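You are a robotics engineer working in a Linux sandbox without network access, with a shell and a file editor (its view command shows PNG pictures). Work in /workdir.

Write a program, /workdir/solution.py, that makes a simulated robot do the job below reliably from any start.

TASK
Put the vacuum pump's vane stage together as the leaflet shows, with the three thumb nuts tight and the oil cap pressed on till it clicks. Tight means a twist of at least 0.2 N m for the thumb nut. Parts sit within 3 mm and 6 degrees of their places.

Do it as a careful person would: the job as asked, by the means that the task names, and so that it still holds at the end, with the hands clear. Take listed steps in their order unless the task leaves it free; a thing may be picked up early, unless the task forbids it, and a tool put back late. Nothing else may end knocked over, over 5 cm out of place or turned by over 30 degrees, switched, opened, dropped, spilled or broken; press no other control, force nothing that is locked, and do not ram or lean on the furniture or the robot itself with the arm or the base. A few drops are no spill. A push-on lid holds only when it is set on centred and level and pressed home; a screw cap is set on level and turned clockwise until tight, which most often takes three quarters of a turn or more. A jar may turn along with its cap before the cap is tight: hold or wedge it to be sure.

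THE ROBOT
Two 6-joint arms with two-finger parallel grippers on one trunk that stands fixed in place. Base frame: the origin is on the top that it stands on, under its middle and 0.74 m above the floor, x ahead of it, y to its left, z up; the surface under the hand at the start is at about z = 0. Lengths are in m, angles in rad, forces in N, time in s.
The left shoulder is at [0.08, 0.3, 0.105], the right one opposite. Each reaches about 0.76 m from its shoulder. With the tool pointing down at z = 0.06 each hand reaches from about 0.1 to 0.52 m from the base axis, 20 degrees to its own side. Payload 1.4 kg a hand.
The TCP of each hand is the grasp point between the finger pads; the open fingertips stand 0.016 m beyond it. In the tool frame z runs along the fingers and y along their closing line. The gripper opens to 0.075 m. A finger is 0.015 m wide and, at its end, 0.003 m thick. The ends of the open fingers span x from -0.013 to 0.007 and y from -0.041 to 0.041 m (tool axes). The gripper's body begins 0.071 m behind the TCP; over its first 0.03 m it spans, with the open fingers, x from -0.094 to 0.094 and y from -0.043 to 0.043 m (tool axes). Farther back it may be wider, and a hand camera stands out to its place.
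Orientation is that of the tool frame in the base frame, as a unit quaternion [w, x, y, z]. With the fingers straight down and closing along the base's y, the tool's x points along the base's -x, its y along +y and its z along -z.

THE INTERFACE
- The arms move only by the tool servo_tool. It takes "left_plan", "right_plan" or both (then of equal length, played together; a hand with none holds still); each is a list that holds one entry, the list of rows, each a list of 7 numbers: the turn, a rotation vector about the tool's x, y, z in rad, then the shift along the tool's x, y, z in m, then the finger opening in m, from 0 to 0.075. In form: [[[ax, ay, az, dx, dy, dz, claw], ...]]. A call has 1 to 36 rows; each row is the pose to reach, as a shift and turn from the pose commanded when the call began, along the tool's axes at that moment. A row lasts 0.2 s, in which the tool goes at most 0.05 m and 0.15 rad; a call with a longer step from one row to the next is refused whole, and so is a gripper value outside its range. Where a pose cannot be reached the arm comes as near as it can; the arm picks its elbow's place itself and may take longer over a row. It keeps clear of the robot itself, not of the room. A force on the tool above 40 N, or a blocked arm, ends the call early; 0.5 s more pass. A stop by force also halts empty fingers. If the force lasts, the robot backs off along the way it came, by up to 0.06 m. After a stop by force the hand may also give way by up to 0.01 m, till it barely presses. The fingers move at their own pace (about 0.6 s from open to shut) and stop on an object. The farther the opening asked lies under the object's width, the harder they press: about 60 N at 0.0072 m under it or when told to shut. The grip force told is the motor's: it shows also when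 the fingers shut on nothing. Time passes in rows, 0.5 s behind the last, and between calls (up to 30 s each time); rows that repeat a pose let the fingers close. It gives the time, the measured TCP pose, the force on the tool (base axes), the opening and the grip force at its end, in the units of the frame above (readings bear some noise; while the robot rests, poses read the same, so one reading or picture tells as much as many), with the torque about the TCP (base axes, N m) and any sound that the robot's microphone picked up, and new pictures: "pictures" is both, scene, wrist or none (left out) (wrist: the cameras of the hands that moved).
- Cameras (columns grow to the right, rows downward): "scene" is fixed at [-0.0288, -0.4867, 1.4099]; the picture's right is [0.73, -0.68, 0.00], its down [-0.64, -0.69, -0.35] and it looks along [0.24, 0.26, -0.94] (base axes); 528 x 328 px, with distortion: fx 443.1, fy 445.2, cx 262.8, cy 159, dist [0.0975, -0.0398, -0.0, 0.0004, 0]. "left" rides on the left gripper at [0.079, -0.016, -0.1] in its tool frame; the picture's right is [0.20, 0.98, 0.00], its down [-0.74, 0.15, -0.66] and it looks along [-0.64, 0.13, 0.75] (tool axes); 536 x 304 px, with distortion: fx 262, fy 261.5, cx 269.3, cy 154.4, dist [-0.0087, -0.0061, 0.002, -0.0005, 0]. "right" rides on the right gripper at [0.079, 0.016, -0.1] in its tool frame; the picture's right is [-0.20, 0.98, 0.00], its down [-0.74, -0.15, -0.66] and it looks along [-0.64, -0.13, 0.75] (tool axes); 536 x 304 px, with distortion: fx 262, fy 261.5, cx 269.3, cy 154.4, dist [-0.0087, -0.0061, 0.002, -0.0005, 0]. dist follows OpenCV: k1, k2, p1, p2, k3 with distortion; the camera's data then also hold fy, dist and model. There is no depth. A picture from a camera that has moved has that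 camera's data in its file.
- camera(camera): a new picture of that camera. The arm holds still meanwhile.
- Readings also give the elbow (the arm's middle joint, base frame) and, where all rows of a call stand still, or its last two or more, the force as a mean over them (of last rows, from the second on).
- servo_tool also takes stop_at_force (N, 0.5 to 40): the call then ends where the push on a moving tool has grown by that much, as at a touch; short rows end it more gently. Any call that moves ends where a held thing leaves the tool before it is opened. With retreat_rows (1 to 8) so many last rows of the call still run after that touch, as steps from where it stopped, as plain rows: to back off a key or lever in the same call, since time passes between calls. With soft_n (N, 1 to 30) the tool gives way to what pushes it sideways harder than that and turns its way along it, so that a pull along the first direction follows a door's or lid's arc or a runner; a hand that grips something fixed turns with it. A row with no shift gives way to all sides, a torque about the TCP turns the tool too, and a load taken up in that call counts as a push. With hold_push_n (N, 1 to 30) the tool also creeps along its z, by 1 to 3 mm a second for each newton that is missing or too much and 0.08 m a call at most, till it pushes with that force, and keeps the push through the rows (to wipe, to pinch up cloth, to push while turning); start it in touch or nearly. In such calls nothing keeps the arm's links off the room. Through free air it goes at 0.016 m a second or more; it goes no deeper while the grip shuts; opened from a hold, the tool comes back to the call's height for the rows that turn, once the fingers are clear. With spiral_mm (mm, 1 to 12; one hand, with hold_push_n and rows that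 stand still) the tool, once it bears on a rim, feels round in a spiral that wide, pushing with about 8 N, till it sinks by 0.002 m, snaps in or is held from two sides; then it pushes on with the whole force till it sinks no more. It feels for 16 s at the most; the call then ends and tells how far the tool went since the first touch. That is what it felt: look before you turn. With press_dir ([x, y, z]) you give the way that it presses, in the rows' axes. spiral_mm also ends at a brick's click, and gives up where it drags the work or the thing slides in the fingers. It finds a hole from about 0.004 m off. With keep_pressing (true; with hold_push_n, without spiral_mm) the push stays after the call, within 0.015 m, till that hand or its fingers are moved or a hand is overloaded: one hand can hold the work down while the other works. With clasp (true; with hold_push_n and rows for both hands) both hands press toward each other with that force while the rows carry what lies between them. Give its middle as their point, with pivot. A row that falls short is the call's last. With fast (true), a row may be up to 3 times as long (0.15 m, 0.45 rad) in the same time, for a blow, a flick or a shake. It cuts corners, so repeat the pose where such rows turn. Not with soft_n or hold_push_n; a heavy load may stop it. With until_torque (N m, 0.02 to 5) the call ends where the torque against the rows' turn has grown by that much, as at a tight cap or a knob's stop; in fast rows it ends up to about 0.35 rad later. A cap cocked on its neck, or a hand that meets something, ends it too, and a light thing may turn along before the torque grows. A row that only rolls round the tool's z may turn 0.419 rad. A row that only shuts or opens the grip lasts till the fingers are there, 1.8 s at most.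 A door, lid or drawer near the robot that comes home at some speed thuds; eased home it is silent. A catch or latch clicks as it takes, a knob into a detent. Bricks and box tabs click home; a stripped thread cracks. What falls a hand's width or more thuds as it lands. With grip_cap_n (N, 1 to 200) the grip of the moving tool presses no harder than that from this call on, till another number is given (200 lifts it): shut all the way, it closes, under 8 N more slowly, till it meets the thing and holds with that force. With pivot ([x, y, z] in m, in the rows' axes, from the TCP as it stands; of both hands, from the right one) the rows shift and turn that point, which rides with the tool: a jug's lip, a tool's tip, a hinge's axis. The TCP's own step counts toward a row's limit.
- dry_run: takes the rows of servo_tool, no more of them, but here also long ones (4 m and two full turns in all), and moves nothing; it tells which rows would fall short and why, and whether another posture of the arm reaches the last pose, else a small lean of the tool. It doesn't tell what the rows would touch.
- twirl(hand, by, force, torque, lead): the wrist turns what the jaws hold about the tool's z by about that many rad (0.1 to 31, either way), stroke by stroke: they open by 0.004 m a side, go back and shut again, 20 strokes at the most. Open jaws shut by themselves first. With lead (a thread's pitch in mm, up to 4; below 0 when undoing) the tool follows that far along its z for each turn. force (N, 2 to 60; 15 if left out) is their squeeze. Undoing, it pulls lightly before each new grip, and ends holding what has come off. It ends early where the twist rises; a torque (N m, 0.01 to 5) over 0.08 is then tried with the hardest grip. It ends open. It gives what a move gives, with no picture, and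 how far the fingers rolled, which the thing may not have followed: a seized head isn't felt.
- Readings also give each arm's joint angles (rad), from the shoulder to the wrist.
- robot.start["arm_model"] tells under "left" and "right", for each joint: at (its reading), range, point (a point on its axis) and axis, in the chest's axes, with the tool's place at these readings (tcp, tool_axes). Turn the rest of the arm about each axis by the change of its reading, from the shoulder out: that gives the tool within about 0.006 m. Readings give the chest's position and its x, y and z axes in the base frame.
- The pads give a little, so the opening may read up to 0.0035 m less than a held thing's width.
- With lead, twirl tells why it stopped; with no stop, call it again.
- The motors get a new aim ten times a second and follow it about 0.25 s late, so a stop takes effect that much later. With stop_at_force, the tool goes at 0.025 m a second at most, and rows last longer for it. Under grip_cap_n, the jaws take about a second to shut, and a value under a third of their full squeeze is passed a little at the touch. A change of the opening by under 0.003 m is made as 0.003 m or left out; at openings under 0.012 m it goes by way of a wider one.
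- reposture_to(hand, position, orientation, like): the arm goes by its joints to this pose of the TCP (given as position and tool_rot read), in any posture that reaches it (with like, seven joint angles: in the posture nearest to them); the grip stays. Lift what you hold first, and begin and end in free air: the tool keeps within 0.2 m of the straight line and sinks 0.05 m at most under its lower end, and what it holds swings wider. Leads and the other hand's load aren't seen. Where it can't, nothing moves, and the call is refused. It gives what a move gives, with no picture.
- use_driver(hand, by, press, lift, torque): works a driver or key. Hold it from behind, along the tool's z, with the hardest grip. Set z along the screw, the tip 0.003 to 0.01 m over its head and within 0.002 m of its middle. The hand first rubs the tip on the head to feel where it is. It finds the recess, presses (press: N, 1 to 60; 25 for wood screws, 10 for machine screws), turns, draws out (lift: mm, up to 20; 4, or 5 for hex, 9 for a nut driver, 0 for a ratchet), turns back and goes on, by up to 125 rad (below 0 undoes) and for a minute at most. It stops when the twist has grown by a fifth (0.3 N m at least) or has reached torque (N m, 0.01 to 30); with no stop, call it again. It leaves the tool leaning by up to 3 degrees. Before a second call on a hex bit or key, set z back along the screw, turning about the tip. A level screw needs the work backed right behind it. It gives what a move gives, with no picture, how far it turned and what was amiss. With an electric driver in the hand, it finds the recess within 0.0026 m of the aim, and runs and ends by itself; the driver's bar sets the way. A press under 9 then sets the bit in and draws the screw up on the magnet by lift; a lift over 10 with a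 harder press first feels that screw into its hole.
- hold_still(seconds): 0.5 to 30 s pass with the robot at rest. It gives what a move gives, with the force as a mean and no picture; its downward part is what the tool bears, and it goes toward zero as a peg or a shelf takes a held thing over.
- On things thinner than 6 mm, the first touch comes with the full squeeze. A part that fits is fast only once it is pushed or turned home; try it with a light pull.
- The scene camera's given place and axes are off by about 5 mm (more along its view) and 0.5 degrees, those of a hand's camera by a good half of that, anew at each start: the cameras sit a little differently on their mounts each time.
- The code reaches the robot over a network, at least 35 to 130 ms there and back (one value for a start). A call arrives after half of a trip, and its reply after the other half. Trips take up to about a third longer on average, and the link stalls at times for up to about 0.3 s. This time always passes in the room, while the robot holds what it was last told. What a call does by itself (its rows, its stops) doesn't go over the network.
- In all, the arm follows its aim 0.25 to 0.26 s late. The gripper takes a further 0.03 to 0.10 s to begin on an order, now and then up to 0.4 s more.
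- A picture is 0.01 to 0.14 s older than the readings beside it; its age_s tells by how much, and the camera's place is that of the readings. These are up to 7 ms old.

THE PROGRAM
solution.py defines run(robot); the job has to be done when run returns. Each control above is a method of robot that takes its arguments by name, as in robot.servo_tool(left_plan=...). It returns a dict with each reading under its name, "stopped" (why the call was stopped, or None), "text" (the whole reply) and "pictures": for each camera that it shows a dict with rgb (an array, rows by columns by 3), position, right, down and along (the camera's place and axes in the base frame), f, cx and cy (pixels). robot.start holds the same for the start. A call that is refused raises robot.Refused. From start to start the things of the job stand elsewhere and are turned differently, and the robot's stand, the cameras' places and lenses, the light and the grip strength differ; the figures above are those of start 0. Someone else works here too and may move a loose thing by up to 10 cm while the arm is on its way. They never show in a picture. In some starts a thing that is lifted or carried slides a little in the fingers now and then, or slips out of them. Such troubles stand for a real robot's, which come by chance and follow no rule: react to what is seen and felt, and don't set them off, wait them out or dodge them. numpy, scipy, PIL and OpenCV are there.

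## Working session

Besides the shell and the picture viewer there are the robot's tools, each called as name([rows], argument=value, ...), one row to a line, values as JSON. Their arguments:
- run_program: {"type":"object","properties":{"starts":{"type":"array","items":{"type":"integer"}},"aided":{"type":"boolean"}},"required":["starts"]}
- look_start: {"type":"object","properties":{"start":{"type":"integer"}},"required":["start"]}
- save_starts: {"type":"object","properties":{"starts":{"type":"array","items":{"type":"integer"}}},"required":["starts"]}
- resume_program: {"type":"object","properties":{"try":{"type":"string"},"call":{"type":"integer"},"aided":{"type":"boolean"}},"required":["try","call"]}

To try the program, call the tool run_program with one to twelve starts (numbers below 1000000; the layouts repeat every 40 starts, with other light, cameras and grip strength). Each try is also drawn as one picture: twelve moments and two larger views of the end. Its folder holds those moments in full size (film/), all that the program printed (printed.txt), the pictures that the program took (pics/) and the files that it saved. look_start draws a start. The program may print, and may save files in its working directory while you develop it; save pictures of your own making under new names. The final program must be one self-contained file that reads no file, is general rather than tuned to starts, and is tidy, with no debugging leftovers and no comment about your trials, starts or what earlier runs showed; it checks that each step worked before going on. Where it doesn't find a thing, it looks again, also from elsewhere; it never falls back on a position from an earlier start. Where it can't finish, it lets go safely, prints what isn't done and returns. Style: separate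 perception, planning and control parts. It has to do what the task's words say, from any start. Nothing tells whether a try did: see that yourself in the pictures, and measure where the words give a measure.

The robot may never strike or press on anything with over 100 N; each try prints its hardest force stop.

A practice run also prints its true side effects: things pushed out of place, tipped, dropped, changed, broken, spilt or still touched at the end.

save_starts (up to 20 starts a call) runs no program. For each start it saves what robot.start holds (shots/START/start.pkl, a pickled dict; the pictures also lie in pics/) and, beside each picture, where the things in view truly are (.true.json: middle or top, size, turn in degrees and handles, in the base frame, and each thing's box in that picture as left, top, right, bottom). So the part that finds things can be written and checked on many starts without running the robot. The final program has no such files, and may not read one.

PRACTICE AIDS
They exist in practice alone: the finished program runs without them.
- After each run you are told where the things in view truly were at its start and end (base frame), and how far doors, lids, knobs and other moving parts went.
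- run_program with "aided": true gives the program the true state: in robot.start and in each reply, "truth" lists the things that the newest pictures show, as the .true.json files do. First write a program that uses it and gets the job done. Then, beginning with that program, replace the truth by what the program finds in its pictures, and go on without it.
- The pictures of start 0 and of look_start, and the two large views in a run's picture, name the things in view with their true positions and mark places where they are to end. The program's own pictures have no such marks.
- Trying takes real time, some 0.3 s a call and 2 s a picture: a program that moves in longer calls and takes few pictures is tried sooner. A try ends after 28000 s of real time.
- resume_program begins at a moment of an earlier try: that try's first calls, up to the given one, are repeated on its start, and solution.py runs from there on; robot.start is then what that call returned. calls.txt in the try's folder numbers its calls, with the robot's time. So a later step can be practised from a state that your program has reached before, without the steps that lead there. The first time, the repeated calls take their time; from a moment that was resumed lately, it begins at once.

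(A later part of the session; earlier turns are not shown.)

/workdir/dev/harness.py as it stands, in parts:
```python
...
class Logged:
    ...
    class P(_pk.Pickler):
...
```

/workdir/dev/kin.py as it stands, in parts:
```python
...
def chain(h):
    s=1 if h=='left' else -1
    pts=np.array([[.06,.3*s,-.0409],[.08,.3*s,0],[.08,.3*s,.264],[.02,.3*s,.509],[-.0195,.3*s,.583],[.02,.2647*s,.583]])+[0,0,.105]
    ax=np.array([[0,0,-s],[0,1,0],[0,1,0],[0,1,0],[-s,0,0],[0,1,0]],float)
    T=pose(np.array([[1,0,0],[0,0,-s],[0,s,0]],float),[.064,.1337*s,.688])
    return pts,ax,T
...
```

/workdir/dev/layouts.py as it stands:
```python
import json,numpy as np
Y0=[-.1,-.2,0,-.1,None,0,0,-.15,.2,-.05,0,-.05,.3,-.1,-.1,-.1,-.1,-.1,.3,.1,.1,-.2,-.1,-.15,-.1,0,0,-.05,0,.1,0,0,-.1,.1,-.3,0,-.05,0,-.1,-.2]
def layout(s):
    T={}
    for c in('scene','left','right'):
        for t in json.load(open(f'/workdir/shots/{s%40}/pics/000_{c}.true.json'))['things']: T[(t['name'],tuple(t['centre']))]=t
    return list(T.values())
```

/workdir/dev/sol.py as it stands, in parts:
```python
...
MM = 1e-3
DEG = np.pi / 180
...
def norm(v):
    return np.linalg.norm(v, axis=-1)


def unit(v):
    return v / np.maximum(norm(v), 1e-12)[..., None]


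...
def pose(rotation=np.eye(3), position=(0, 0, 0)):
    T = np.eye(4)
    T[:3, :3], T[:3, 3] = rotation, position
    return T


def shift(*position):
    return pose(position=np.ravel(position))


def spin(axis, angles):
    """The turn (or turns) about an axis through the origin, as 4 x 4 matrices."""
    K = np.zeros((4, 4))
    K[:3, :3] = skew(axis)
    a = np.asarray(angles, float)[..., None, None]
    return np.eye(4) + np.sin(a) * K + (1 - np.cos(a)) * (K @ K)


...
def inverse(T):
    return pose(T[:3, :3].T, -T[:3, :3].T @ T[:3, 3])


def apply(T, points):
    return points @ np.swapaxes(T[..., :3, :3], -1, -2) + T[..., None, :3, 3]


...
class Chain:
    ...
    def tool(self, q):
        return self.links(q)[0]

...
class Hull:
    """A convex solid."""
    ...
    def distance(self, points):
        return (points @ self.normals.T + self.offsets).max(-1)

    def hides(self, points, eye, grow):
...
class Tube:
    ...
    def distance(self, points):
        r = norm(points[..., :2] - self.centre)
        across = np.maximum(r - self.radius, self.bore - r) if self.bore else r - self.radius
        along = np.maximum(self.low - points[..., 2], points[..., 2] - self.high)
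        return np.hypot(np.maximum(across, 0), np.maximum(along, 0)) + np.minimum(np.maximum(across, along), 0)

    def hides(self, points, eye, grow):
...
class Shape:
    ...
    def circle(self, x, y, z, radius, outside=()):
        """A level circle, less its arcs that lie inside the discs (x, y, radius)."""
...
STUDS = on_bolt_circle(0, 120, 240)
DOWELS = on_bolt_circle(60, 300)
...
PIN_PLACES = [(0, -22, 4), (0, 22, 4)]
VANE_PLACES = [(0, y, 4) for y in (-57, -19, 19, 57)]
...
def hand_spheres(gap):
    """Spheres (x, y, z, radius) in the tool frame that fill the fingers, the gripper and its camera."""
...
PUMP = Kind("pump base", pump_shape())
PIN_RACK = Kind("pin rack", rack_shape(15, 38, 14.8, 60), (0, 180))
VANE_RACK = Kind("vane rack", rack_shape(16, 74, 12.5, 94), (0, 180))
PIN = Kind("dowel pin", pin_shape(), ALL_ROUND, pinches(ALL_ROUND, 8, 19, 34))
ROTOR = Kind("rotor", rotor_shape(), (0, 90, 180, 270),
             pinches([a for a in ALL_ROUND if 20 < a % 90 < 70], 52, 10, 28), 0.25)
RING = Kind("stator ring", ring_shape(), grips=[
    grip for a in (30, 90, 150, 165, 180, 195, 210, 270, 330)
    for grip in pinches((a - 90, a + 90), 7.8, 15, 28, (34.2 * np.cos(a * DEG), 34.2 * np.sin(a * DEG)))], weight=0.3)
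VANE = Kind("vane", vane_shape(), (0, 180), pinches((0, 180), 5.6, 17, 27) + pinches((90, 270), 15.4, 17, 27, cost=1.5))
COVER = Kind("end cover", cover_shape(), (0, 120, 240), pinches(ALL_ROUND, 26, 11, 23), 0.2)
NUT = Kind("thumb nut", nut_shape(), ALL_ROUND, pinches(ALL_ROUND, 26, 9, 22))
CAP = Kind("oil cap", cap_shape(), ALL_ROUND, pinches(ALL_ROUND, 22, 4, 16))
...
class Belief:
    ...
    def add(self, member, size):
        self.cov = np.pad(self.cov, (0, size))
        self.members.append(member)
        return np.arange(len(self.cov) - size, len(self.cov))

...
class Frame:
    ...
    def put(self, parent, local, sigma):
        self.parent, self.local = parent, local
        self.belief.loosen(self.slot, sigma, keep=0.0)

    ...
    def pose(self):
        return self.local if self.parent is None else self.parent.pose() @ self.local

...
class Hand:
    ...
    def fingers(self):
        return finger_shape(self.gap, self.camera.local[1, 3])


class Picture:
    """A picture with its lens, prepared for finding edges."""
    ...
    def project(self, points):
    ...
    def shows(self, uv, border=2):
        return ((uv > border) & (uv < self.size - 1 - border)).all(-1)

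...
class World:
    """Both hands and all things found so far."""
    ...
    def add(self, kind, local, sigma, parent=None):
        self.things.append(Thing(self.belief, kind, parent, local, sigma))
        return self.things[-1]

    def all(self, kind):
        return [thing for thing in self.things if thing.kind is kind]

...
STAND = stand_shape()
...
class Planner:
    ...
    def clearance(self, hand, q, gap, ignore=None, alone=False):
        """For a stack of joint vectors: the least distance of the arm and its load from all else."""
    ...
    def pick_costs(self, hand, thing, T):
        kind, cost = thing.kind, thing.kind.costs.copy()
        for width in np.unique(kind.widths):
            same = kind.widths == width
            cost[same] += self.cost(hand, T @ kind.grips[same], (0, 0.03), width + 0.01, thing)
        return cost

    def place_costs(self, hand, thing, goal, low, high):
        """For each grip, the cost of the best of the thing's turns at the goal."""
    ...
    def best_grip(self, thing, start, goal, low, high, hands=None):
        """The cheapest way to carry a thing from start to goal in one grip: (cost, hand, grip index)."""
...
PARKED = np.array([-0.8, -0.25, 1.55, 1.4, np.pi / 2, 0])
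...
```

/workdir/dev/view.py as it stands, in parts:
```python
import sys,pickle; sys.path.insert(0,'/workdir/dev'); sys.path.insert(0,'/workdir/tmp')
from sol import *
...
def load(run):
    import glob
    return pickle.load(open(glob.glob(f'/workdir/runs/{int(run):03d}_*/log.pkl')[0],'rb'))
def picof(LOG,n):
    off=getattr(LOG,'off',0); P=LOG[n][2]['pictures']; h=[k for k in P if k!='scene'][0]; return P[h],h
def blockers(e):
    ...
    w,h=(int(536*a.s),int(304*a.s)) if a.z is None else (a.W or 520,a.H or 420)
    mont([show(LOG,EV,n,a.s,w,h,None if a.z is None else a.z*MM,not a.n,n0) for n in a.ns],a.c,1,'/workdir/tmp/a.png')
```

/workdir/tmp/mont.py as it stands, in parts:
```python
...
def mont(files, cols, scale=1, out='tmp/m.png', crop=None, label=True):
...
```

run_program(starts=[0,4,7,11,12,18,23,26,28,32,34,39], aided=true)

```text
start 0: the program ran to its end; ended at 68 s after 29 calls; force stops 0; side effects: none; picture: runs/014_start0/film.png
truly, at the start (base frame, m): dowel pin middle [0.38, 0.232, 0.021], turned -90.0 degrees; dowel pin middle [0.38, 0.188, 0.021], turned -90.0 degrees; slotted rotor middle [0.307, 0.085, 0.014], turned -87.0 degrees; stator ring middle [0.161, -0.043, 0.014], turned 159.0 degrees; end cover middle [0.434, -0.377, 0.016], turned -132.0 degrees; thumb nut middle [0.445, -0.273, 0.011], turned 52.0 degrees; thumb nut middle [0.501, -0.162, 0.011], turned -115.0 degrees; thumb nut middle [0.164, -0.349, 0.011], turned 84.0 degrees; oil cap middle [0.344, 0.317, 0.008], turned 164.0 degrees; leaflet middle [0.643, -0.269, 0.133], turned -90.0 degrees; oil can middle [0.66, 0.4, 0.093], turned -75.0 degrees
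truly, at the end (base frame, m): slotted rotor middle [0.307, 0.085, 0.014], turned -87.0 degrees; stator ring middle [0.161, -0.043, 0.014], turned 159.0 degrees; vane middle [0.23, -0.283, 0.018], turned 0.0 degrees; vane middle [0.23, -0.321, 0.018], turned 0.0 degrees; vane middle [0.23, -0.359, 0.018], turned 0.0 degrees; vane middle [0.23, -0.397, 0.018], turned 0.0 degrees; end cover middle [0.434, -0.377, 0.016], turned -132.0 degrees; thumb nut middle [0.445, -0.273, 0.011], turned 52.0 degrees; thumb nut middle [0.501, -0.162, 0.011], turned -115.0 degrees; thumb nut middle [0.164, -0.349, 0.011], turned 84.0 degrees; oil cap middle [0.344, 0.317, 0.008], turned 164.0 degrees

start 4: the program ran to its end; ended at 69 s after 29 calls; force stops 0; side effects: none; picture: runs/014_start4/film.png
truly, at the start (base frame, m): slotted rotor middle [0.276, 0.612, 0.014], turned -15.0 degrees; stator ring middle [0.103, 0.479, 0.014], turned 43.0 degrees; end cover middle [0.369, -0.067, 0.016], turned 143.0 degrees; thumb nut middle [0.315, 0.458, 0.011], turned -125.0 degrees; thumb nut middle [0.354, 0.037, 0.011], turned 70.0 degrees; thumb nut middle [0.22, -0.077, 0.011], turned 10.0 degrees; oil cap middle [0.441, 0.332, 0.008], turned -73.0 degrees; parts bin middle [0.62, -0.28, 0.063], turned -92.0 degrees; leaflet middle [0.612, 0.07, 0.133], turned -96.0 degrees
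truly, at the end (base frame, m): slotted rotor middle [0.276, 0.612, 0.014], turned -15.0 degrees; stator ring middle [0.103, 0.479, 0.014], turned 43.0 degrees; end cover middle [0.369, -0.067, 0.016], turned 143.0 degrees; thumb nut middle [0.354, 0.037, 0.011], turned 70.0 degrees; thumb nut middle [0.22, -0.077, 0.011], turned 10.0 degrees; oil cap middle [0.441, 0.332, 0.008], turned -73.0 degrees

start 7: the program ran to its end; ended at 68 s after 29 calls; force stops 0; side effects: none; picture: runs/014_start7/film.png
truly, at the start (base frame, m): dowel pin middle [0.38, 0.182, 0.021], turned -90.0 degrees; dowel pin middle [0.38, 0.138, 0.021], turned -90.0 degrees; slotted rotor middle [0.189, 0.078, 0.014], turned -80.0 degrees; stator ring middle [0.598, -0.001, 0.014], turned 173.0 degrees; end cover middle [0.345, -0.562, 0.016], turned 143.0 degrees; thumb nut middle [0.179, -0.254, 0.011], turned -148.0 degrees; thumb nut middle [0.407, 0.001, 0.011], turned -141.0 degrees; oil cap middle [0.273, 0.016, 0.008], turned -86.0 degrees; leaflet middle [0.639, -0.397, 0.133], turned -96.0 degrees; oil can middle [0.66, 0.35, 0.093], turned -75.0 degrees
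truly, at the end (base frame, m): slotted rotor middle [0.189, 0.078, 0.014], turned -80.0 degrees; stator ring middle [0.598, -0.001, 0.014], turned 173.0 degrees; vane middle [0.23, -0.333, 0.018], turned 0.0 degrees; vane middle [0.23, -0.371, 0.018], turned 0.0 degrees; vane middle [0.23, -0.409, 0.018], turned 0.0 degrees; vane middle [0.23, -0.447, 0.018], turned 0.0 degrees; end cover middle [0.345, -0.562, 0.016], turned 143.0 degrees; thumb nut middle [0.32, -0.338, 0.011], turned -162.0 degrees; thumb nut middle [0.179, -0.254, 0.011], turned -148.0 degrees; thumb nut middle [0.407, 0.001, 0.011], turned -141.0 degrees; oil cap middle [0.273, 0.016, 0.008], turned -86.0 degrees; leaflet middle [0.639, -0.397, 0.133], turned -96.0 degrees

start 11: the program ran to its end; ended at 69 s after 29 calls; force stops 0; side effects: none; picture: runs/014_start11/film.png
truly, at the start (base frame, m): dowel pin middle [0.38, 0.282, 0.021], turned -90.0 degrees; dowel pin middle [0.38, 0.238, 0.021], turned -90.0 degrees; slotted rotor middle [0.118, -0.075, 0.014], turned 54.0 degrees; stator ring middle [0.575, 0.264, 0.014], turned 58.0 degrees; end cover middle [0.443, -0.343, 0.016], turned 112.0 degrees; thumb nut middle [0.331, -0.219, 0.011], turned 86.0 degrees; thumb nut middle [0.409, -0.222, 0.011], turned 79.0 degrees; thumb nut middle [0.176, -0.199, 0.011], turned 89.0 degrees; oil cap middle [0.398, 0.061, 0.008], turned -42.0 degrees; leaflet middle [0.629, -0.264, 0.133], turned -92.0 degrees; oil can middle [0.66, 0.45, 0.093], turned -75.0 degrees; parts bin middle [0.62, -0.63, 0.063], turned -92.0 degrees
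truly, at the end (base frame, m): slotted rotor middle [0.118, -0.075, 0.014], turned 54.0 degrees; stator ring middle [0.575, 0.264, 0.014], turned 58.0 degrees; vane middle [0.23, -0.233, 0.018], turned 0.0 degrees; vane middle [0.23, -0.271, 0.018], turned 0.0 degrees; vane middle [0.23, -0.309, 0.018], turned 0.0 degrees; vane middle [0.23, -0.347, 0.018], turned 0.0 degrees; end cover middle [0.443, -0.343, 0.016], turned 112.0 degrees; thumb nut middle [0.331, -0.219, 0.011], turned 86.0 degrees; thumb nut middle [0.409, -0.222, 0.011], turned 79.0 degrees; thumb nut middle [0.176, -0.199, 0.011], turned 89.0 degrees; oil cap middle [0.398, 0.061, 0.008], turned -42.0 degrees

start 12: the program ran to its end; ended at 68 s after 29 calls; force stops 0; side effects: none; picture: runs/014_start12/film.png
truly, at the start (base frame, m): dowel pin middle [0.38, 0.632, 0.021], turned -90.0 degrees; dowel pin middle [0.38, 0.588, 0.021], turned -90.0 degrees; slotted rotor middle [0.301, 0.463, 0.014], turned 69.0 degrees; stator ring middle [0.424, 0.246, 0.014], turned -77.0 degrees; end cover middle [0.339, -0.1, 0.016], turned -148.0 degrees; thumb nut middle [0.294, 0.162, 0.011], turned -83.0 degrees; thumb nut middle [0.165, 0.383, 0.011], turned -115.0 degrees; thumb nut middle [0.103, 0.04, 0.011], turned -172.0 degrees; oil cap middle [0.067, 0.506, 0.008], turned -96.0 degrees; parts bin middle [0.62, -0.28, 0.063], turned -92.0 degrees; leaflet middle [0.625, 0.073, 0.133], turned -90.0 degrees
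truly, at the end (base frame, m): slotted rotor middle [0.301, 0.463, 0.014], turned 69.0 degrees; stator ring middle [0.424, 0.246, 0.014], turned -77.0 degrees; end cover middle [0.339, -0.1, 0.016], turned -148.0 degrees; thumb nut middle [0.294, 0.162, 0.011], turned -83.0 degrees; thumb nut middle [0.165, 0.383, 0.011], turned -115.0 degrees; thumb nut middle [0.103, 0.04, 0.011], turned -172.0 degrees; oil cap middle [0.067, 0.506, 0.008], turned -96.0 degrees

start 18: the program ran to its end; ended at 68 s after 29 calls; force stops 0; side effects: none; picture: runs/014_start18/film.png
truly, at the start (base frame, m): dowel pin middle [0.38, 0.632, 0.021], turned -90.0 degrees; dowel pin middle [0.38, 0.588, 0.021], turned -90.0 degrees; slotted rotor middle [0.181, 0.615, 0.014], turned 12.0 degrees; stator ring middle [0.346, 0.479, 0.014], turned 1.0 degrees; end cover middle [0.329, -0.069, 0.016], turned -74.0 degrees; thumb nut middle [0.073, 0.155, 0.011], turned -8.0 degrees; thumb nut middle [0.17, 0.39, 0.011], turned 137.0 degrees; thumb nut middle [0.06, 0.072, 0.011], turned -27.0 degrees; oil cap middle [0.466, 0.517, 0.008], turned -159.0 degrees; parts bin middle [0.62, -0.28, 0.063], turned -92.0 degrees; leaflet middle [0.602, 0.061, 0.133], turned -86.0 degrees
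truly, at the end (base frame, m): slotted rotor middle [0.181, 0.615, 0.014], turned 12.0 degrees; stator ring middle [0.346, 0.479, 0.014], turned 1.0 degrees; end cover middle [0.329, -0.069, 0.016], turned -74.0 degrees; thumb nut middle [0.073, 0.155, 0.011], turned -8.0 degrees; thumb nut middle [0.06, 0.072, 0.011], turned -27.0 degrees; oil cap middle [0.466, 0.517, 0.008], turned -159.0 degrees

start 23: the program ran to its end; ended at 69 s after 29 calls; force stops 0; side effects: none; picture: runs/014_start23/film.png
truly, at the start (base frame, m): dowel pin middle [0.38, 0.182, 0.021], turned -90.0 degrees; slotted rotor middle [0.224, 0.177, 0.014], turned -79.0 degrees; stator ring middle [0.403, 0.024, 0.014], turned -9.0 degrees; vane middle [0.23, -0.333, 0.018], turned 0.0 degrees; vane middle [0.23, -0.371, 0.018], turned 0.0 degrees; vane middle [0.23, -0.409, 0.018], turned 0.0 degrees; vane middle [0.23, -0.447, 0.018], turned 0.0 degrees; end cover middle [0.406, -0.317, 0.016], turned -75.0 degrees; thumb nut middle [0.14, -0.149, 0.011], turned 159.0 degrees; thumb nut middle [0.131, -0.331, 0.011], turned 91.0 degrees; thumb nut middle [0.378, -0.146, 0.011], turned 47.0 degrees; oil cap middle [0.186, -0.01, 0.008], turned -86.0 degrees; oil can middle [0.66, 0.35, 0.093], turned -75.0 degrees; leaflet middle [0.605, -0.326, 0.133], turned -95.0 degrees
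truly, at the end (base frame, m): slotted rotor middle [0.224, 0.177, 0.014], turned -79.0 degrees; stator ring middle [0.403, 0.024, 0.014], turned -9.0 degrees; vane middle [0.23, -0.333, 0.018], turned 0.0 degrees; vane middle [0.23, -0.371, 0.018], turned 0.0 degrees; vane middle [0.23, -0.409, 0.018], turned 0.0 degrees; vane middle [0.23, -0.447, 0.018], turned 0.0 degrees; end cover middle [0.406, -0.317, 0.016], turned -75.0 degrees; thumb nut middle [0.14, -0.149, 0.011], turned 159.0 degrees; thumb nut middle [0.131, -0.331, 0.011], turned 91.0 degrees; thumb nut middle [0.378, -0.146, 0.011], turned 47.0 degrees; oil cap middle [0.186, -0.01, 0.008], turned -86.0 degrees; leaflet middle [0.605, -0.326, 0.133], turned -95.0 degrees

start 26: the program ran to its end; ended at 70 s after 29 calls; force stops 0; side effects: none; picture: runs/014_start26/film.png
truly, at the start (base frame, m): dowel pin middle [0.38, 0.332, 0.021], turned -90.0 degrees; dowel pin middle [0.38, 0.288, 0.021], turned -90.0 degrees; slotted rotor middle [0.555, 0.199, 0.014], turned 107.0 degrees; stator ring middle [0.261, 0.197, 0.014], turned -37.0 degrees; vane middle [0.23, -0.183, 0.018], turned 0.0 degrees; vane middle [0.23, -0.221, 0.018], turned 0.0 degrees; vane middle [0.23, -0.259, 0.018], turned 0.0 degrees; vane middle [0.23, -0.297, 0.018], turned 0.0 degrees; end cover middle [0.342, -0.334, 0.016], turned -76.0 degrees; thumb nut middle [0.442, 0.062, 0.011], turned -1.0 degrees; thumb nut middle [0.082, -0.085, 0.011], turned 64.0 degrees; thumb nut middle [0.363, -0.178, 0.011], turned -37.0 degrees; oil cap middle [0.369, 0.181, 0.008], turned -103.0 degrees; leaflet middle [0.56, -0.227, 0.133], turned -92.0 degrees; oil can middle [0.66, 0.5, 0.093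], turned -75.0 degrees; parts bin middle [0.62, -0.58, 0.063], turned -92.0 degrees
truly, at the end (base frame, m): dowel pin middle [0.38, 0.332, 0.021], turned -90.0 degrees; dowel pin middle [0.38, 0.288, 0.021], turned -90.0 degrees; slotted rotor middle [0.555, 0.199, 0.014], turned 107.0 degrees; stator ring middle [0.261, 0.197, 0.014], turned -37.0 degrees; vane middle [0.23, -0.183, 0.018], turned 0.0 degrees; vane middle [0.23, -0.221, 0.018], turned 0.0 degrees; vane middle [0.23, -0.259, 0.018], turned 0.0 degrees; vane middle [0.23, -0.297, 0.018], turned 0.0 degrees; end cover middle [0.342, -0.334, 0.016], turned -76.0 degrees; thumb nut middle [0.442, 0.062, 0.011], turned -1.0 degrees; thumb nut middle [0.082, -0.085, 0.011], turned 64.0 degrees; thumb nut middle [0.363, -0.178, 0.011], turned -37.0 degrees; oil cap middle [0.369, 0.181, 0.008], turned -103.0 degrees; leaflet middle [0.56, -0.227, 0.133], turned -92.0 degrees

start 28: the program ran to its end; ended at 69 s after 29 calls; force stops 0; side effects: none; picture: runs/014_start28/film.png
truly, at the start (base frame, m): dowel pin middle [0.38, 0.332, 0.021], turned -90.0 degrees; dowel pin middle [0.38, 0.288, 0.021], turned -90.0 degrees; slotted rotor middle [0.512, 0.276, 0.014], turned -34.0 degrees; stator ring middle [0.18, -0.099, 0.014], turned 29.0 degrees; vane middle [0.23, -0.183, 0.018], turned 0.0 degrees; vane middle [0.23, -0.221, 0.018], turned 0.0 degrees; vane middle [0.23, -0.259, 0.018], turned 0.0 degrees; vane middle [0.23, -0.297, 0.018], turned 0.0 degrees; end cover middle [0.358, -0.38, 0.016], turned 97.0 degrees; thumb nut middle [0.325, -0.13, 0.011], turned -157.0 degrees; thumb nut middle [0.415, 0.056, 0.011], turned -158.0 degrees; thumb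 nut middle [0.448, -0.102, 0.011], turned 15.0 degrees; leaflet middle [0.615, -0.206, 0.133], turned -97.0 degrees; oil can middle [0.66, 0.5, 0.093], turned -75.0 degrees; parts bin middle [0.62, -0.58, 0.063], turned -92.0 degrees
truly, at the end (base frame, m): dowel pin middle [0.38, 0.332, 0.021], turned -90.0 degrees; dowel pin middle [0.38, 0.288, 0.021], turned -90.0 degrees; slotted rotor middle [0.512, 0.276, 0.014], turned -34.0 degrees; stator ring middle [0.18, -0.099, 0.014], turned 29.0 degrees; vane middle [0.23, -0.183, 0.018], turned 0.0 degrees; vane middle [0.23, -0.221, 0.018], turned 0.0 degrees; vane middle [0.23, -0.259, 0.018], turned 0.0 degrees; vane middle [0.23, -0.297, 0.018], turned 0.0 degrees; end cover middle [0.358, -0.38, 0.016], turned 97.0 degrees; thumb nut middle [0.325, -0.13, 0.011], turned -157.0 degrees; thumb nut middle [0.448, -0.102, 0.011], turned 15.0 degrees; oil cap middle [0.308, 0.166, 0.008], turned 147.0 degrees

start 32: the program ran to its end; ended at 68 s after 29 calls; force stops 0; side effects: none; picture: runs/014_start32/film.png
truly, at the start (base frame, m): dowel pin middle [0.38, 0.232, 0.021], turned -90.0 degrees; dowel pin middle [0.38, 0.188, 0.021], turned -90.0 degrees; slotted rotor middle [0.3, 0.203, 0.014], turned 166.0 degrees; stator ring middle [0.495, 0.107, 0.014], turned -59.0 degrees; end cover middle [0.226, -0.529, 0.016], turned -106.0 degrees; thumb nut middle [0.209, 0.066, 0.011], turned -38.0 degrees; thumb nut middle [0.469, -0.076, 0.011], turned -147.0 degrees; thumb nut middle [0.308, -0.412, 0.011], turned 45.0 degrees; oil cap middle [0.064, 0.093, 0.008], turned 178.0 degrees; leaflet middle [0.537, -0.348, 0.133], turned -99.0 degrees; oil can middle [0.66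, 0.4, 0.093], turned -75.0 degrees
truly, at the end (base frame, m): slotted rotor middle [0.3, 0.203, 0.014], turned 166.0 degrees; stator ring middle [0.495, 0.107, 0.014], turned -59.0 degrees; vane middle [0.23, -0.283, 0.018], turned 0.0 degrees; vane middle [0.23, -0.321, 0.018], turned 0.0 degrees; vane middle [0.23, -0.359, 0.018], turned 0.0 degrees; vane middle [0.23, -0.397, 0.018], turned 0.0 degrees; end cover middle [0.226, -0.529, 0.016], turned -106.0 degrees; thumb nut middle [0.209, 0.066, 0.011], turned -38.0 degrees; thumb nut middle [0.469, -0.076, 0.011], turned -147.0 degrees; thumb nut middle [0.308, -0.412, 0.011], turned 45.0 degrees; oil cap middle [0.064, 0.093, 0.008], turned 178.0 degrees; leaflet middle [0.537, -0.348, 0.133], turned -99.0 degrees

start 34: the program ran to its end; ended at 68 s after 29 calls; force stops 0; side effects: none; picture: runs/014_start34/film.png
truly, at the start (base frame, m): slotted rotor middle [0.103, -0.163, 0.014], turned -80.0 degrees; stator ring middle [0.341, -0.096, 0.014], turned 63.0 degrees; vane middle [0.23, -0.483, 0.018], turned 0.0 degrees; vane middle [0.23, -0.521, 0.018], turned 0.0 degrees; vane middle [0.23, -0.559, 0.018], turned 0.0 degrees; vane middle [0.23, -0.597, 0.018], turned 0.0 degrees; end cover middle [0.343, -0.498, 0.016], turned 132.0 degrees; thumb nut middle [0.064, -0.478, 0.011], turned -69.0 degrees; thumb nut middle [0.147, -0.28, 0.011], turned 28.0 degrees; oil cap middle [0.433, -0.252, 0.008], turned 34.0 degrees; leaflet middle [0.583, -0.426, 0.133], turned -84.0 degrees; oil can middle [0.66, 0.2, 0.093], turned -75.0 degrees
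truly, at the end (base frame, m): slotted rotor middle [0.103, -0.163, 0.014], turned -80.0 degrees; stator ring middle [0.341, -0.096, 0.014], turned 63.0 degrees; vane middle [0.23, -0.483, 0.018], turned 0.0 degrees; vane middle [0.23, -0.521, 0.018], turned 0.0 degrees; vane middle [0.23, -0.559, 0.018], turned 0.0 degrees; vane middle [0.23, -0.597, 0.018], turned 0.0 degrees; end cover middle [0.343, -0.498, 0.016], turned 132.0 degrees; thumb nut middle [0.198, -0.34, 0.011], turned 113.0 degrees; thumb nut middle [0.064, -0.478, 0.011], turned -69.0 degrees; thumb nut middle [0.147, -0.28, 0.011], turned 28.0 degrees; oil cap middle [0.433, -0.252, 0.008], turned 34.0 degrees; leaflet middle [0.583, -0.426, 0.133], turned -84.0 degrees

start 39: the program ran to its end; ended at 69 s after 29 calls; force stops 0; side effects: none; picture: runs/014_start39/film.png
truly, at the start (base frame, m): slotted rotor middle [0.304, 0.167, 0.014], turned -47.0 degrees; stator ring middle [0.16, -0.024, 0.014], turned -8.0 degrees; vane middle [0.23, -0.383, 0.018], turned 0.0 degrees; vane middle [0.23, -0.421, 0.018], turned 0.0 degrees; vane middle [0.23, -0.459, 0.018], turned 0.0 degrees; vane middle [0.23, -0.497, 0.018], turned 0.0 degrees; end cover middle [0.33, -0.589, 0.016], turned -59.0 degrees; thumb nut middle [0.322, -0.43, 0.011], turned -145.0 degrees; thumb nut middle [0.374, -0.105, 0.011], turned 58.0 degrees; thumb nut middle [0.065, -0.51, 0.011], turned 152.0 degrees; oil cap middle [0.285, 0.034, 0.008], turned 119.0 degrees; oil can middle [0.66, 0.3, 0.093], turned -75.0 degrees; leaflet middle [0.574, -0.411, 0.133], turned -94.0 degrees
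truly, at the end (base frame, m): slotted rotor middle [0.304, 0.167, 0.014], turned -47.0 degrees; stator ring middle [0.16, -0.024, 0.014], turned -8.0 degrees; vane middle [0.23, -0.383, 0.018], turned 0.0 degrees; vane middle [0.23, -0.421, 0.018], turned 0.0 degrees; vane middle [0.23, -0.459, 0.018], turned 0.0 degrees; vane middle [0.23, -0.497, 0.018], turned 0.0 degrees; end cover middle [0.33, -0.589, 0.016], turned -59.0 degrees; thumb nut middle [0.322, -0.43, 0.011], turned -145.0 degrees; thumb nut middle [0.374, -0.105, 0.011], turned 58.0 degrees; thumb nut middle [0.065, -0.51, 0.011], turned 152.0 degrees; oil cap middle [0.285, 0.034, 0.008], turned 119.0 degrees; leaflet middle [0.574, -0.411, 0.133], turned -94.0 degrees
```

```bash
cd /workdir && cat tmp/mont.py && python - <<'E'
import sys,pickle; sys.path.insert(0,'dev')
from view import *
LOG,EV=pickle.load(open('runs/014_start32/log.pkl','rb'))
ims=[]
for n,(name,k,r) in enumerate(LOG[1:]):
    for c,p in (r.get('pictures') or {}).items():
        im=p['rgb'][::-1,::-1,::-1].copy() if c!='scene' else p['rgb'][:304,:,::-1].copy()
        cv2.putText(im,f'{n+1} {c}',(4,16),0,.55,(255,0,255),2); ims.append(im)
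mont(ims[:12],3,1,'tmp/a.png')
E
```

```text
import sys, cv2, numpy as np
def mont(files, cols, scale=1, out='tmp/m.png', crop=None, label=True):
    ims=[]
    for f in files:
        im=cv2.imread(f) if isinstance(f,str) else f
        if crop: im=im[crop[1]:crop[3],crop[0]:crop[2]]
        im=cv2.resize(im,None,fx=scale,fy=scale,interpolation=cv2.INTER_CUBIC if scale>1 else cv2.INTER_AREA)
        if label and isinstance(f,str): cv2.putText(im,f[-28:],(3,12),0,0.4,(0,255,255),1)
        ims.append(im)
    h=max(i.shape[0] for i in ims); w=max(i.shape[1] for i in ims)
    rows=(len(ims)+cols-1)//cols
    M=np.zeros((rows*h,cols*w,3),np.uint8)
    for k,i in enumerate(ims):
        M[k//cols*h:k//cols*h+i.shape[0],k%cols*w:k%cols*w+i.shape[1]]=i
    cv2.imwrite(out,M)
if __name__=='__main__':
    mont(sys.argv[4:],int(sys.argv[1]),float(sys.argv[2]),sys.argv[3])
```

View /workdir/tmp/a.png

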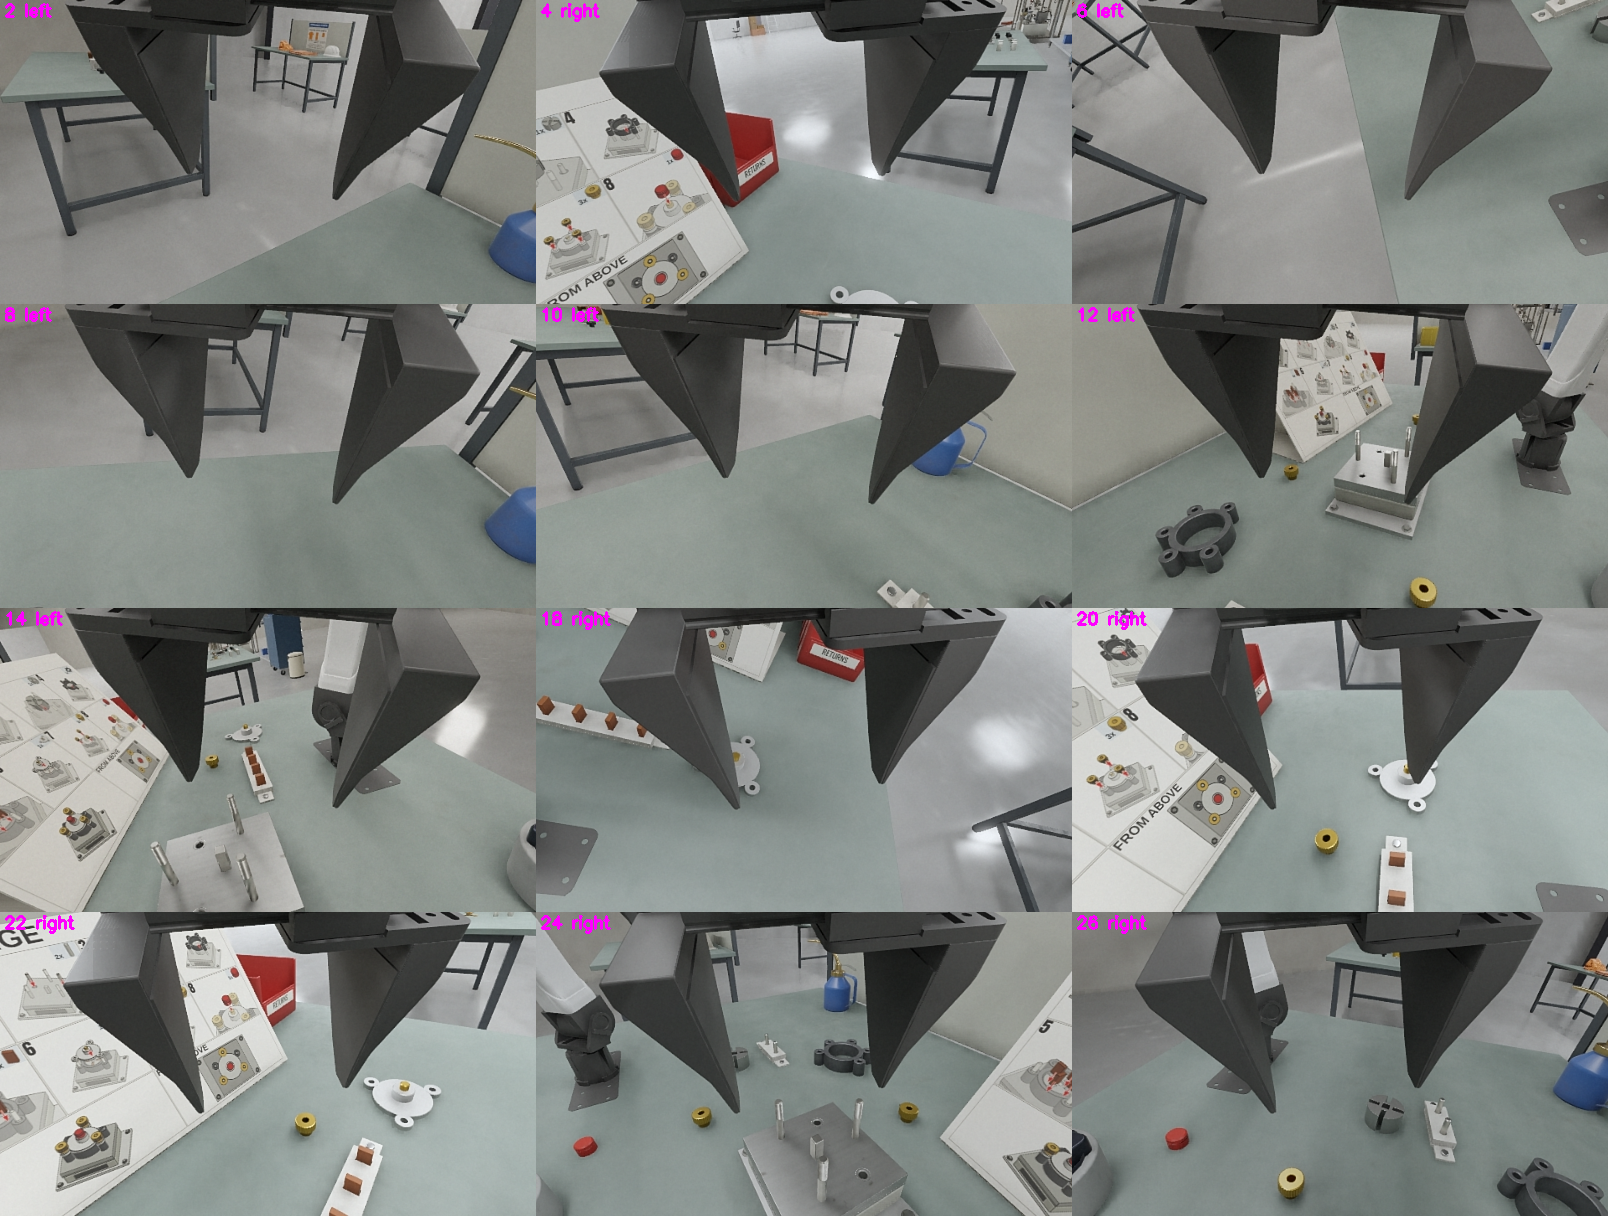

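```bash
cd /workdir && cat tmp/cover.py
```

```text
import sys,pickle; sys.path.insert(0,'dev')
from sol import *
d=pickle.load(open('shots/5/start.pkl','rb')); pic=Picture(d['pictures']['left'],48)
w=World(); pl=Planner(w); H=w.hands
for h in H.values(): h.q=PARKED
g=np.mgrid[0.02:.64:.02,-.72:.73:.02].reshape(2,-1).T; r=np.minimum(norm(g-[.06,.3]),norm(g-[.06,-.3])); g=g[(r>.075)&(r<.63)&(norm(g)>.07)&(np.hypot((g[:,0]-.2)/.45,g[:,1]/.8)<1)]
G=np.c_[g,np.full(len(g),.02)]; mirror=np.array([norm(g-[x,-y]).argmin() for x,y in g])
h=H['left']; F=h.fingers(); rng=np.random.default_rng(0); C=[]
for i in range(40000):
    q=rng.uniform([-1.8,-.4,1,1.0,1.3,-1.9],[1.6,.5,2.2,1.45,1.85,1.9]); T,pts,_=h.chain.links(q)
    if not(.19<T[2,3]<.3 and T[0,3]<.34) or T[2,2]>-.8 or pl.clearance(h,q[None],.075)[0]<.04: continue
    cam=T@h.camera.local; Y=apply(inverse(cam),G); v=pic.shows(pic.project(Y),18)&(Y[:,2]>.05)&(norm(Y)<.56)&(abs(Y[:,0]/Y[:,2])<1.1)
    v&=~F.hides(apply(inverse(T),G),h.camera.local[:3,3],.006)&~STAND.hides(G,cam[:3,3],0)
    C.append((q,v))
V=np.array([c[1] for c in C]); print(V.shape)
for N in(4,5,6):
    best=None
    for rep in range(6):
        sel=list(rng.integers(len(V),size=N))
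        for it in range(4*N):
            k=it%N; oth=[s for i,s in enumerate(sel) if i!=k]; n=V[oth].sum(0); n=n+n[mirror]
            tot=n+V+V[:,mirror]; sc=(tot>0).mean(1)+.15*(tot>1).mean(1); sel[k]=sc.argmax()
        if best is None or sc.max()>best[0]: best=(sc.max(),list(sel))
    sel=best[1]; n=V[sel].sum(0); n=n+n[mirror]; print(N,(n>0).mean(),(n>1).mean())
    for s in sorted(sel,key=lambda s:C[s][0][0]): print('  ',C[s][0].round(2).tolist(),h.chain.tool(C[s][0])[:3,3].round(2))
    print('  missing',g[(n==0)&(g[:,1]>0)].round(2).tolist()[:30])
```

```bash
cd /workdir && cat > tmp/cover.py <<'E'
import sys,pickle; sys.path.insert(0,'dev')
from sol import *
d=pickle.load(open('shots/5/start.pkl','rb')); pic=Picture(d['pictures']['left'],48)
w=World(); pl=Planner(w); H=w.hands
for h in H.values(): h.q=PARKED
g=np.mgrid[0.02:.68:.02,-.76:.77:.02].reshape(2,-1).T; r=np.minimum(norm(g-[.06,.3]),norm(g-[.06,-.3])); g=g[(r>.075)&(r<.65)&(norm(g)>.07)&(np.hypot((g[:,0]-.2)/.48,g[:,1]/.82)<1)]
G=np.c_[g,np.full(len(g),.02)]; mirror=np.array([norm(g-[x,-y]).argmin() for x,y in g])
h=H['left']; h.gap=0; F=h.fingers(); rng=np.random.default_rng(0); C=[]
Q=rng.uniform([-1.8,-.4,.7,0.3,.7,-1.95],[1.6,.6,2.2,1.45,2.4,1.95],(400000,6)); TT=h.chain.tool(Q); CC=TT@h.camera.local
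ok=(TT[:,2,3]>.24)&(TT[:,2,3]<.45)&(TT[:,0,3]<.44)&(CC[:,2,2]<-.78)&(TT[:,1,3]>.0); print(ok.sum())
for q,T,cam in zip(Q[ok][:9000],TT[ok],CC[ok]):
    if pl.clearance(h,q[None],0)[0]<.06: continue
    Y=apply(inverse(cam),G); ray=unit(G-cam[:3,3]); v=pic.shows(pic.project(Y),18)&(Y[:,2]>.05)&(norm(Y)<.55)&(abs(Y[:,0]/Y[:,2])<1.1)&(ray[:,2]<-.7)
    v&=~F.hides(apply(inverse(T),G),h.camera.local[:3,3],.006)&~STAND.hides(G,cam[:3,3],0)
    C.append((q,v))
V=np.array([c[1] for c in C]); print(V.shape)
for N in(3,4,5):
    best=None
    for rep in range(6):
        sel=list(rng.integers(len(V),size=N))
        for it in range(4*N):
            k=it%N; oth=[s for i,s in enumerate(sel) if i!=k]; n=V[oth].sum(0); n=n+n[mirror]
            tot=n+V+V[:,mirror]; sc=(tot>0).mean(1)+.3*(tot>1).mean(1); sel[k]=sc.argmax()
        if best is None or sc.max()>best[0]: best=(sc.max(),list(sel))
    sel=best[1]; n=V[sel].sum(0); n=n+n[mirror]; print(N,(n>0).mean(),(n>1).mean())
    for s in sorted(sel,key=lambda s:C[s][0][0]): T=h.chain.tool(C[s][0]); print('  ',C[s][0].round(2).tolist(),T[:3,3].round(2),(T@h.camera.local)[:3,2:].T.round(2).tolist())
    print('  missing',g[(n==0)&(g[:,1]>0)].round(2).tolist()[:30])
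E
python tmp/cover.py
```

```text
4004
(3809, 2146)
3 0.9086672879776329 0.23299161230195714
   [-1.32, -0.19, 1.7, 1.43, 0.86, 1.81] [0.26 0.51 0.27] [[0.01, -0.09, -1.0], [0.25, 0.52, 0.4]]
   [-0.07, -0.07, 1.53, 1.45, 0.81, 1.71] [0.35 0.17 0.3 ] [[0.02, -0.08, -1.0], [0.35, 0.19, 0.42]]
   [0.04, -0.36, 1.87, 1.4, 2.34, -1.79] [0.28 0.44 0.27] [[0.23, 0.05, -0.97], [0.25, 0.43, 0.4]]
  missing [[0.02, 0.2], [0.02, 0.22], [0.02, 0.38], [0.02, 0.4], [0.02, 0.42], [0.02, 0.44], [0.02, 0.46], [0.02, 0.48], [0.02, 0.5], [0.02, 0.52], [0.02, 0.54], [0.02, 0.56], [0.02, 0.58], [0.02, 0.6], [0.02, 0.62], [0.02, 0.64], [0.02, 0.66], [0.02, 0.68], [0.02, 0.7], [0.02, 0.72], [0.02, 0.74], [0.02, 0.76], [0.04, 0.2], [0.04, 0.22], [0.04, 0.64], [0.04, 0.66], [0.04, 0.68], [0.04, 0.7], [0.04, 0.72], [0.04, 0.74]]
4 0.9664492078285182 0.5209692451071761
   [-1.77, -0.36, 1.91, 1.44, 0.83, 1.65] [0.16 0.52 0.25] [[0.05, -0.02, -1.0], [0.15, 0.52, 0.38]]
   [-1.21, -0.39, 1.67, 1.39, 0.89, 1.85] [0.27 0.47 0.33] [[0.08, 0.14, -0.99], [0.25, 0.45, 0.45]]
   [-0.07, -0.07, 1.53, 1.45, 0.81, 1.71] [0.35 0.17 0.3 ] [[0.02, -0.08, -1.0], [0.35, 0.19, 0.42]]
   [0.04, -0.36, 1.87, 1.4, 2.34, -1.79] [0.28 0.44 0.27] [[0.23, 0.05, -0.97], [0.25, 0.43, 0.4]]
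  missing [[0.02, 0.2], [0.02, 0.22], [0.02, 0.38], [0.02, 0.4], [0.02, 0.42], [0.02, 0.44], [0.02, 0.46], [0.02, 0.48], [0.02, 0.5], [0.02, 0.52], [0.02, 0.54], [0.02, 0.56], [0.02, 0.58], [0.04, 0.2], [0.04, 0.22], [0.06, 0.2], [0.06, 0.22], [0.08, 0.22], [0.1, 0.22], [0.12, 0.22], [0.12, 0.24], [0.14, 0.24], [0.14, 0.26], [0.14, 0.28], [0.16, 0.24], [0.32, 0.12], [0.34, 0.1], [0.34, 0.12], [0.36, 0.08], [0.36, 0.1]]
5 0.9888164026095061 0.7297297297297297
   [-1.77, -0.36, 1.91, 1.44, 0.83, 1.65] [0.16 0.52 0.25] [[0.05, -0.02, -1.0], [0.15, 0.52, 0.38]]
   [-0.71, -0.3, 1.58, 1.45, 0.99, 1.77] [0.33 0.36 0.32] [[0.06, 0.17, -0.98], [0.32, 0.34, 0.44]]
   [-0.47, -0.32, 1.82, 1.31, 2.32, -1.94] [0.22 0.54 0.28] [[0.19, 0.14, -0.97], [0.19, 0.52, 0.41]]
   [0.13, -0.24, 1.71, 1.3, 0.81, 1.89] [0.31 0.12 0.3 ] [[0.02, -0.11, -0.99], [0.3, 0.14, 0.42]]
   [0.21, -0.26, 1.7, 1.38, 2.21, -1.95] [0.34 0.38 0.28] [[0.19, -0.11, -0.98], [0.32, 0.38, 0.41]]
  missing [[0.02, 0.16], [0.02, 0.18], [0.02, 0.2], [0.02, 0.22], [0.04, 0.16], [0.04, 0.18], [0.04, 0.2], [0.04, 0.22], [0.06, 0.18], [0.06, 0.2], [0.06, 0.22], [0.08, 0.22]]
```

```bash
cd /workdir && cat > dev/sim.py <<'E'
import sys; sys.path.insert(0,'/workdir/dev')
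from sol import *
import layouts
np.set_printoptions(precision=2,suppress=True,linewidth=200)
KN={'slotted rotor':ROTOR,'stator ring':RING,'end cover':COVER,'thumb nut':NUT,'oil cap':CAP}
def world_of(s):
    w=World(); y0=layouts.Y0[s%40]; y0=.3 if y0 is None else y0
    for h in w.hands.values(): h.q=PARKED.copy()
    z=np.zeros(6); w.pump=w.add(PUMP,shift(.3,y0,.052),z)
    r=w.add(PIN_RACK,shift(.38,y0+.31,0),z)
    for p in PIN_PLACES: w.add(PIN,shift(np.array(p)*MM),z,r)
    r=w.add(VANE_RACK,shift(.23,y0-.24,0),z)
    for p in VANE_PLACES: w.add(VANE,shift(np.array(p)*MM),z,r)
    for t in layouts.layout(s):
        if t['name'] in KN: w.add(KN[t['name']],shift(*t['centre'][:2],0)@spin(Z,(t['yaw']+90)*DEG),z)
        if t['name']=='leaflet': w.leaflet=shift(*t['centre'][:2],0)@spin(Z,(t['yaw']+90)*DEG)
    return w
WEDGE=Hull([[x,y,z] for y in(-.21,.21) for x,z in((-.0965,0),(.0965,0),(.0965,.265))])
E
cat > tmp/feas.py <<'E'
import sys; sys.path.insert(0,'/workdir/dev')
from sim import *
for s in map(int,sys.argv[1:]):
    w=world_of(s); pl=Planner(w); P=w.pump; out=[]
    steps=[(PIN,shift(x*MM,y*MM,-.008),0,.008) for x,y in DOWELS]+[(ROTOR,shift(-.003,0,0),0,.0245),(RING,np.eye(4),.014,.051)]+[(VANE,shift(-.003,0,0)@spin(Z,k*np.pi/2)@shift(.0185,0,0),.013,.028) for k in range(4)]+[(COVER,shift(0,0,.028),0,.023)]+[(NUT,shift(x*MM,y*MM,.0365),0,.0145) for x,y in STUDS]+[(CAP,shift(0,0,.028+.0232),0,.008)]
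    for kind,local,rel,mouth in steps:
        c=[t for t in w.all(kind) if not t.fitted]
        if not c: continue
        t=c[0]; cost,h,k=pl.best_grip(t,t.pose(),P.pose()@local,rel,mouth+.012)
        if h is None:
            pc=[pl.pick_costs(h,t,t.pose()).min() for h in w.hands.values()]; qc=[pl.place_costs(h,t,P.pose()@local,rel,mouth+.012).min() for h in w.hands.values()]
            out.append(f'!{t.name}{t.pose()[:2,3]} pick {np.array(pc)} place {np.array(qc)}')
        else:
            sp=hand_spheres(kind.widths[k]+.016); d=(WEDGE.distance(apply(inverse(w.leaflet)@t.pose()@kind.grips[k],sp[:,:3]))-sp[:,3]).min()
            if d<.03: out.append(f'leaf {t.name} {d*1e3:.0f}')
            if cost>3: out.append(f'{t.name[-4:]}:{cost:.1f}')
        t.put(P,local,np.zeros(6)); t.fitted=True
    print(s,P.pose()[1,3],*out,flush=True)
E
(time python tmp/feas.py $(seq 0 19) > tmp/o1.txt) 2>&1 | grep real & python tmp/feas.py $(seq 20 39) > tmp/o2.txt; wait; cat tmp/o1.txt tmp/o2.txt
```

```text
real	0m1.232s
0 -0.1
20 0.1
21 -0.2 leaf thumb nut 19
22 -0.1
23 -0.15 !thumb nut[ 0.13 -0.33] pick [inf inf] place [0.33 0.33] !thumb nut[ 0.38 -0.15] pick [inf inf] place [0.33 0.33]
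24 -0.1 leaf thumb nut 23
25 0.0 vane:3.5 vane:3.6
26 0.0 vane:3.5 vane:3.6
27 -0.05 leaf thumb nut -4
28 0.0 vane:3.5 vane:3.6
29 0.1
30 0.0 vane:3.5 vane:3.6
31 0.0 vane:3.5 vane:3.6
32 -0.1 leaf thumb nut 21
33 0.1
34 -0.3 leaf oil cap 14
35 0.0 vane:3.5 vane:3.6
36 -0.05
37 0.0 vane:3.5 vane:3.6
38 -0.1
39 -0.2
```

```bash
cd /workdir && python tmp/feas.py 1 2>&1 | tail -3; python - <<'E'
import sys; sys.path.insert(0,'dev')
import layouts
print([s for s in range(40) if not any(t['name']=='leaflet' for t in layouts.layout(s))])
E
sed -i 's/^    for t in layouts.layout(s):/    w.leaflet=shift(5,0,0)\n    for t in layouts.layout(s):/' dev/sim.py; python tmp/feas.py $(seq 0 9) > tmp/o1.txt & python tmp/feas.py $(seq 10 19) > tmp/o2.txt; wait; cat tmp/o1.txt tmp/o2.txt
```

```text
    sp=hand_spheres(kind.widths[k]+.016); d=(WEDGE.distance(apply(inverse(w.leaflet)@t.pose()@kind.grips[k],sp[:,:3]))-sp[:,3]).min()
                                                                          ^^^^^^^^^
AttributeError: 'World' object has no attribute 'leaflet'
[1]
0 -0.1
1 -0.2
2 0.0 vane:3.5 vane:3.6
3 -0.1
4 0.3
5 0.0 vane:3.5 vane:3.6
6 0.0 vane:3.5 vane:3.6
7 -0.15 ring:3.4
8 0.2
9 -0.05 ring:4.1 leaf thumb nut 19 leaf oil cap 30
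10 0.0 vane:3.2 vane:3.6
11 -0.05
12 0.3
13 -0.1
14 -0.1 !stator ring[0.53 0.07] pick [0.37 0.86] place [1.08 1.08]
15 -0.1 leaf oil cap 26
16 -0.1 leaf thumb nut 23
17 -0.1
18 0.3
19 0.1
```

```bash
cd /workdir && python - <<'E'
import sys,pickle; sys.path.insert(0,'dev')
from view import *
ims=[]
def cam_of(p):
    return pose(np.array([p['right'],p['down'],p['along']]).T,p['position'])
for s,n in((32,12),(23,12),(23,14),(26,24)):
    LOG,EV=pickle.load(open(f'runs/014_start{s}/log.pkl','rb'))
    p,h=picof(LOG,n); pic=Picture(p); C=cam_of(p); b=np.array([.06,-.3 if h=='left' else .3,0])
    c=pic.project(apply(inverse(C),b[None]+[0,0,.06]))[0]; k=3
    M=np.array([[-k,0,200+c[0]*k],[0,-k,250+c[1]*k]],float)
    im=cv2.warpAffine((255*(p['rgb'][:,:,::-1]/255.)**.6).astype(np.uint8),M,(400,500),flags=cv2.INTER_LANCZOS4)
    a=np.linspace(0,6.3,40)
    for z in(0,.05,.1):
        for u in pic.project(apply(inverse(C),b+np.c_[.04*np.cos(a),.04*np.sin(a),z+0*a]))@M[:,:2].T+M[:,2]: cv2.circle(im,(int(u[0]),int(u[1])),1,(0,255,255),-1)
    ims.append(im)
mont(ims,4,1,'tmp/a.png')
E
```

```text
(no output)
```

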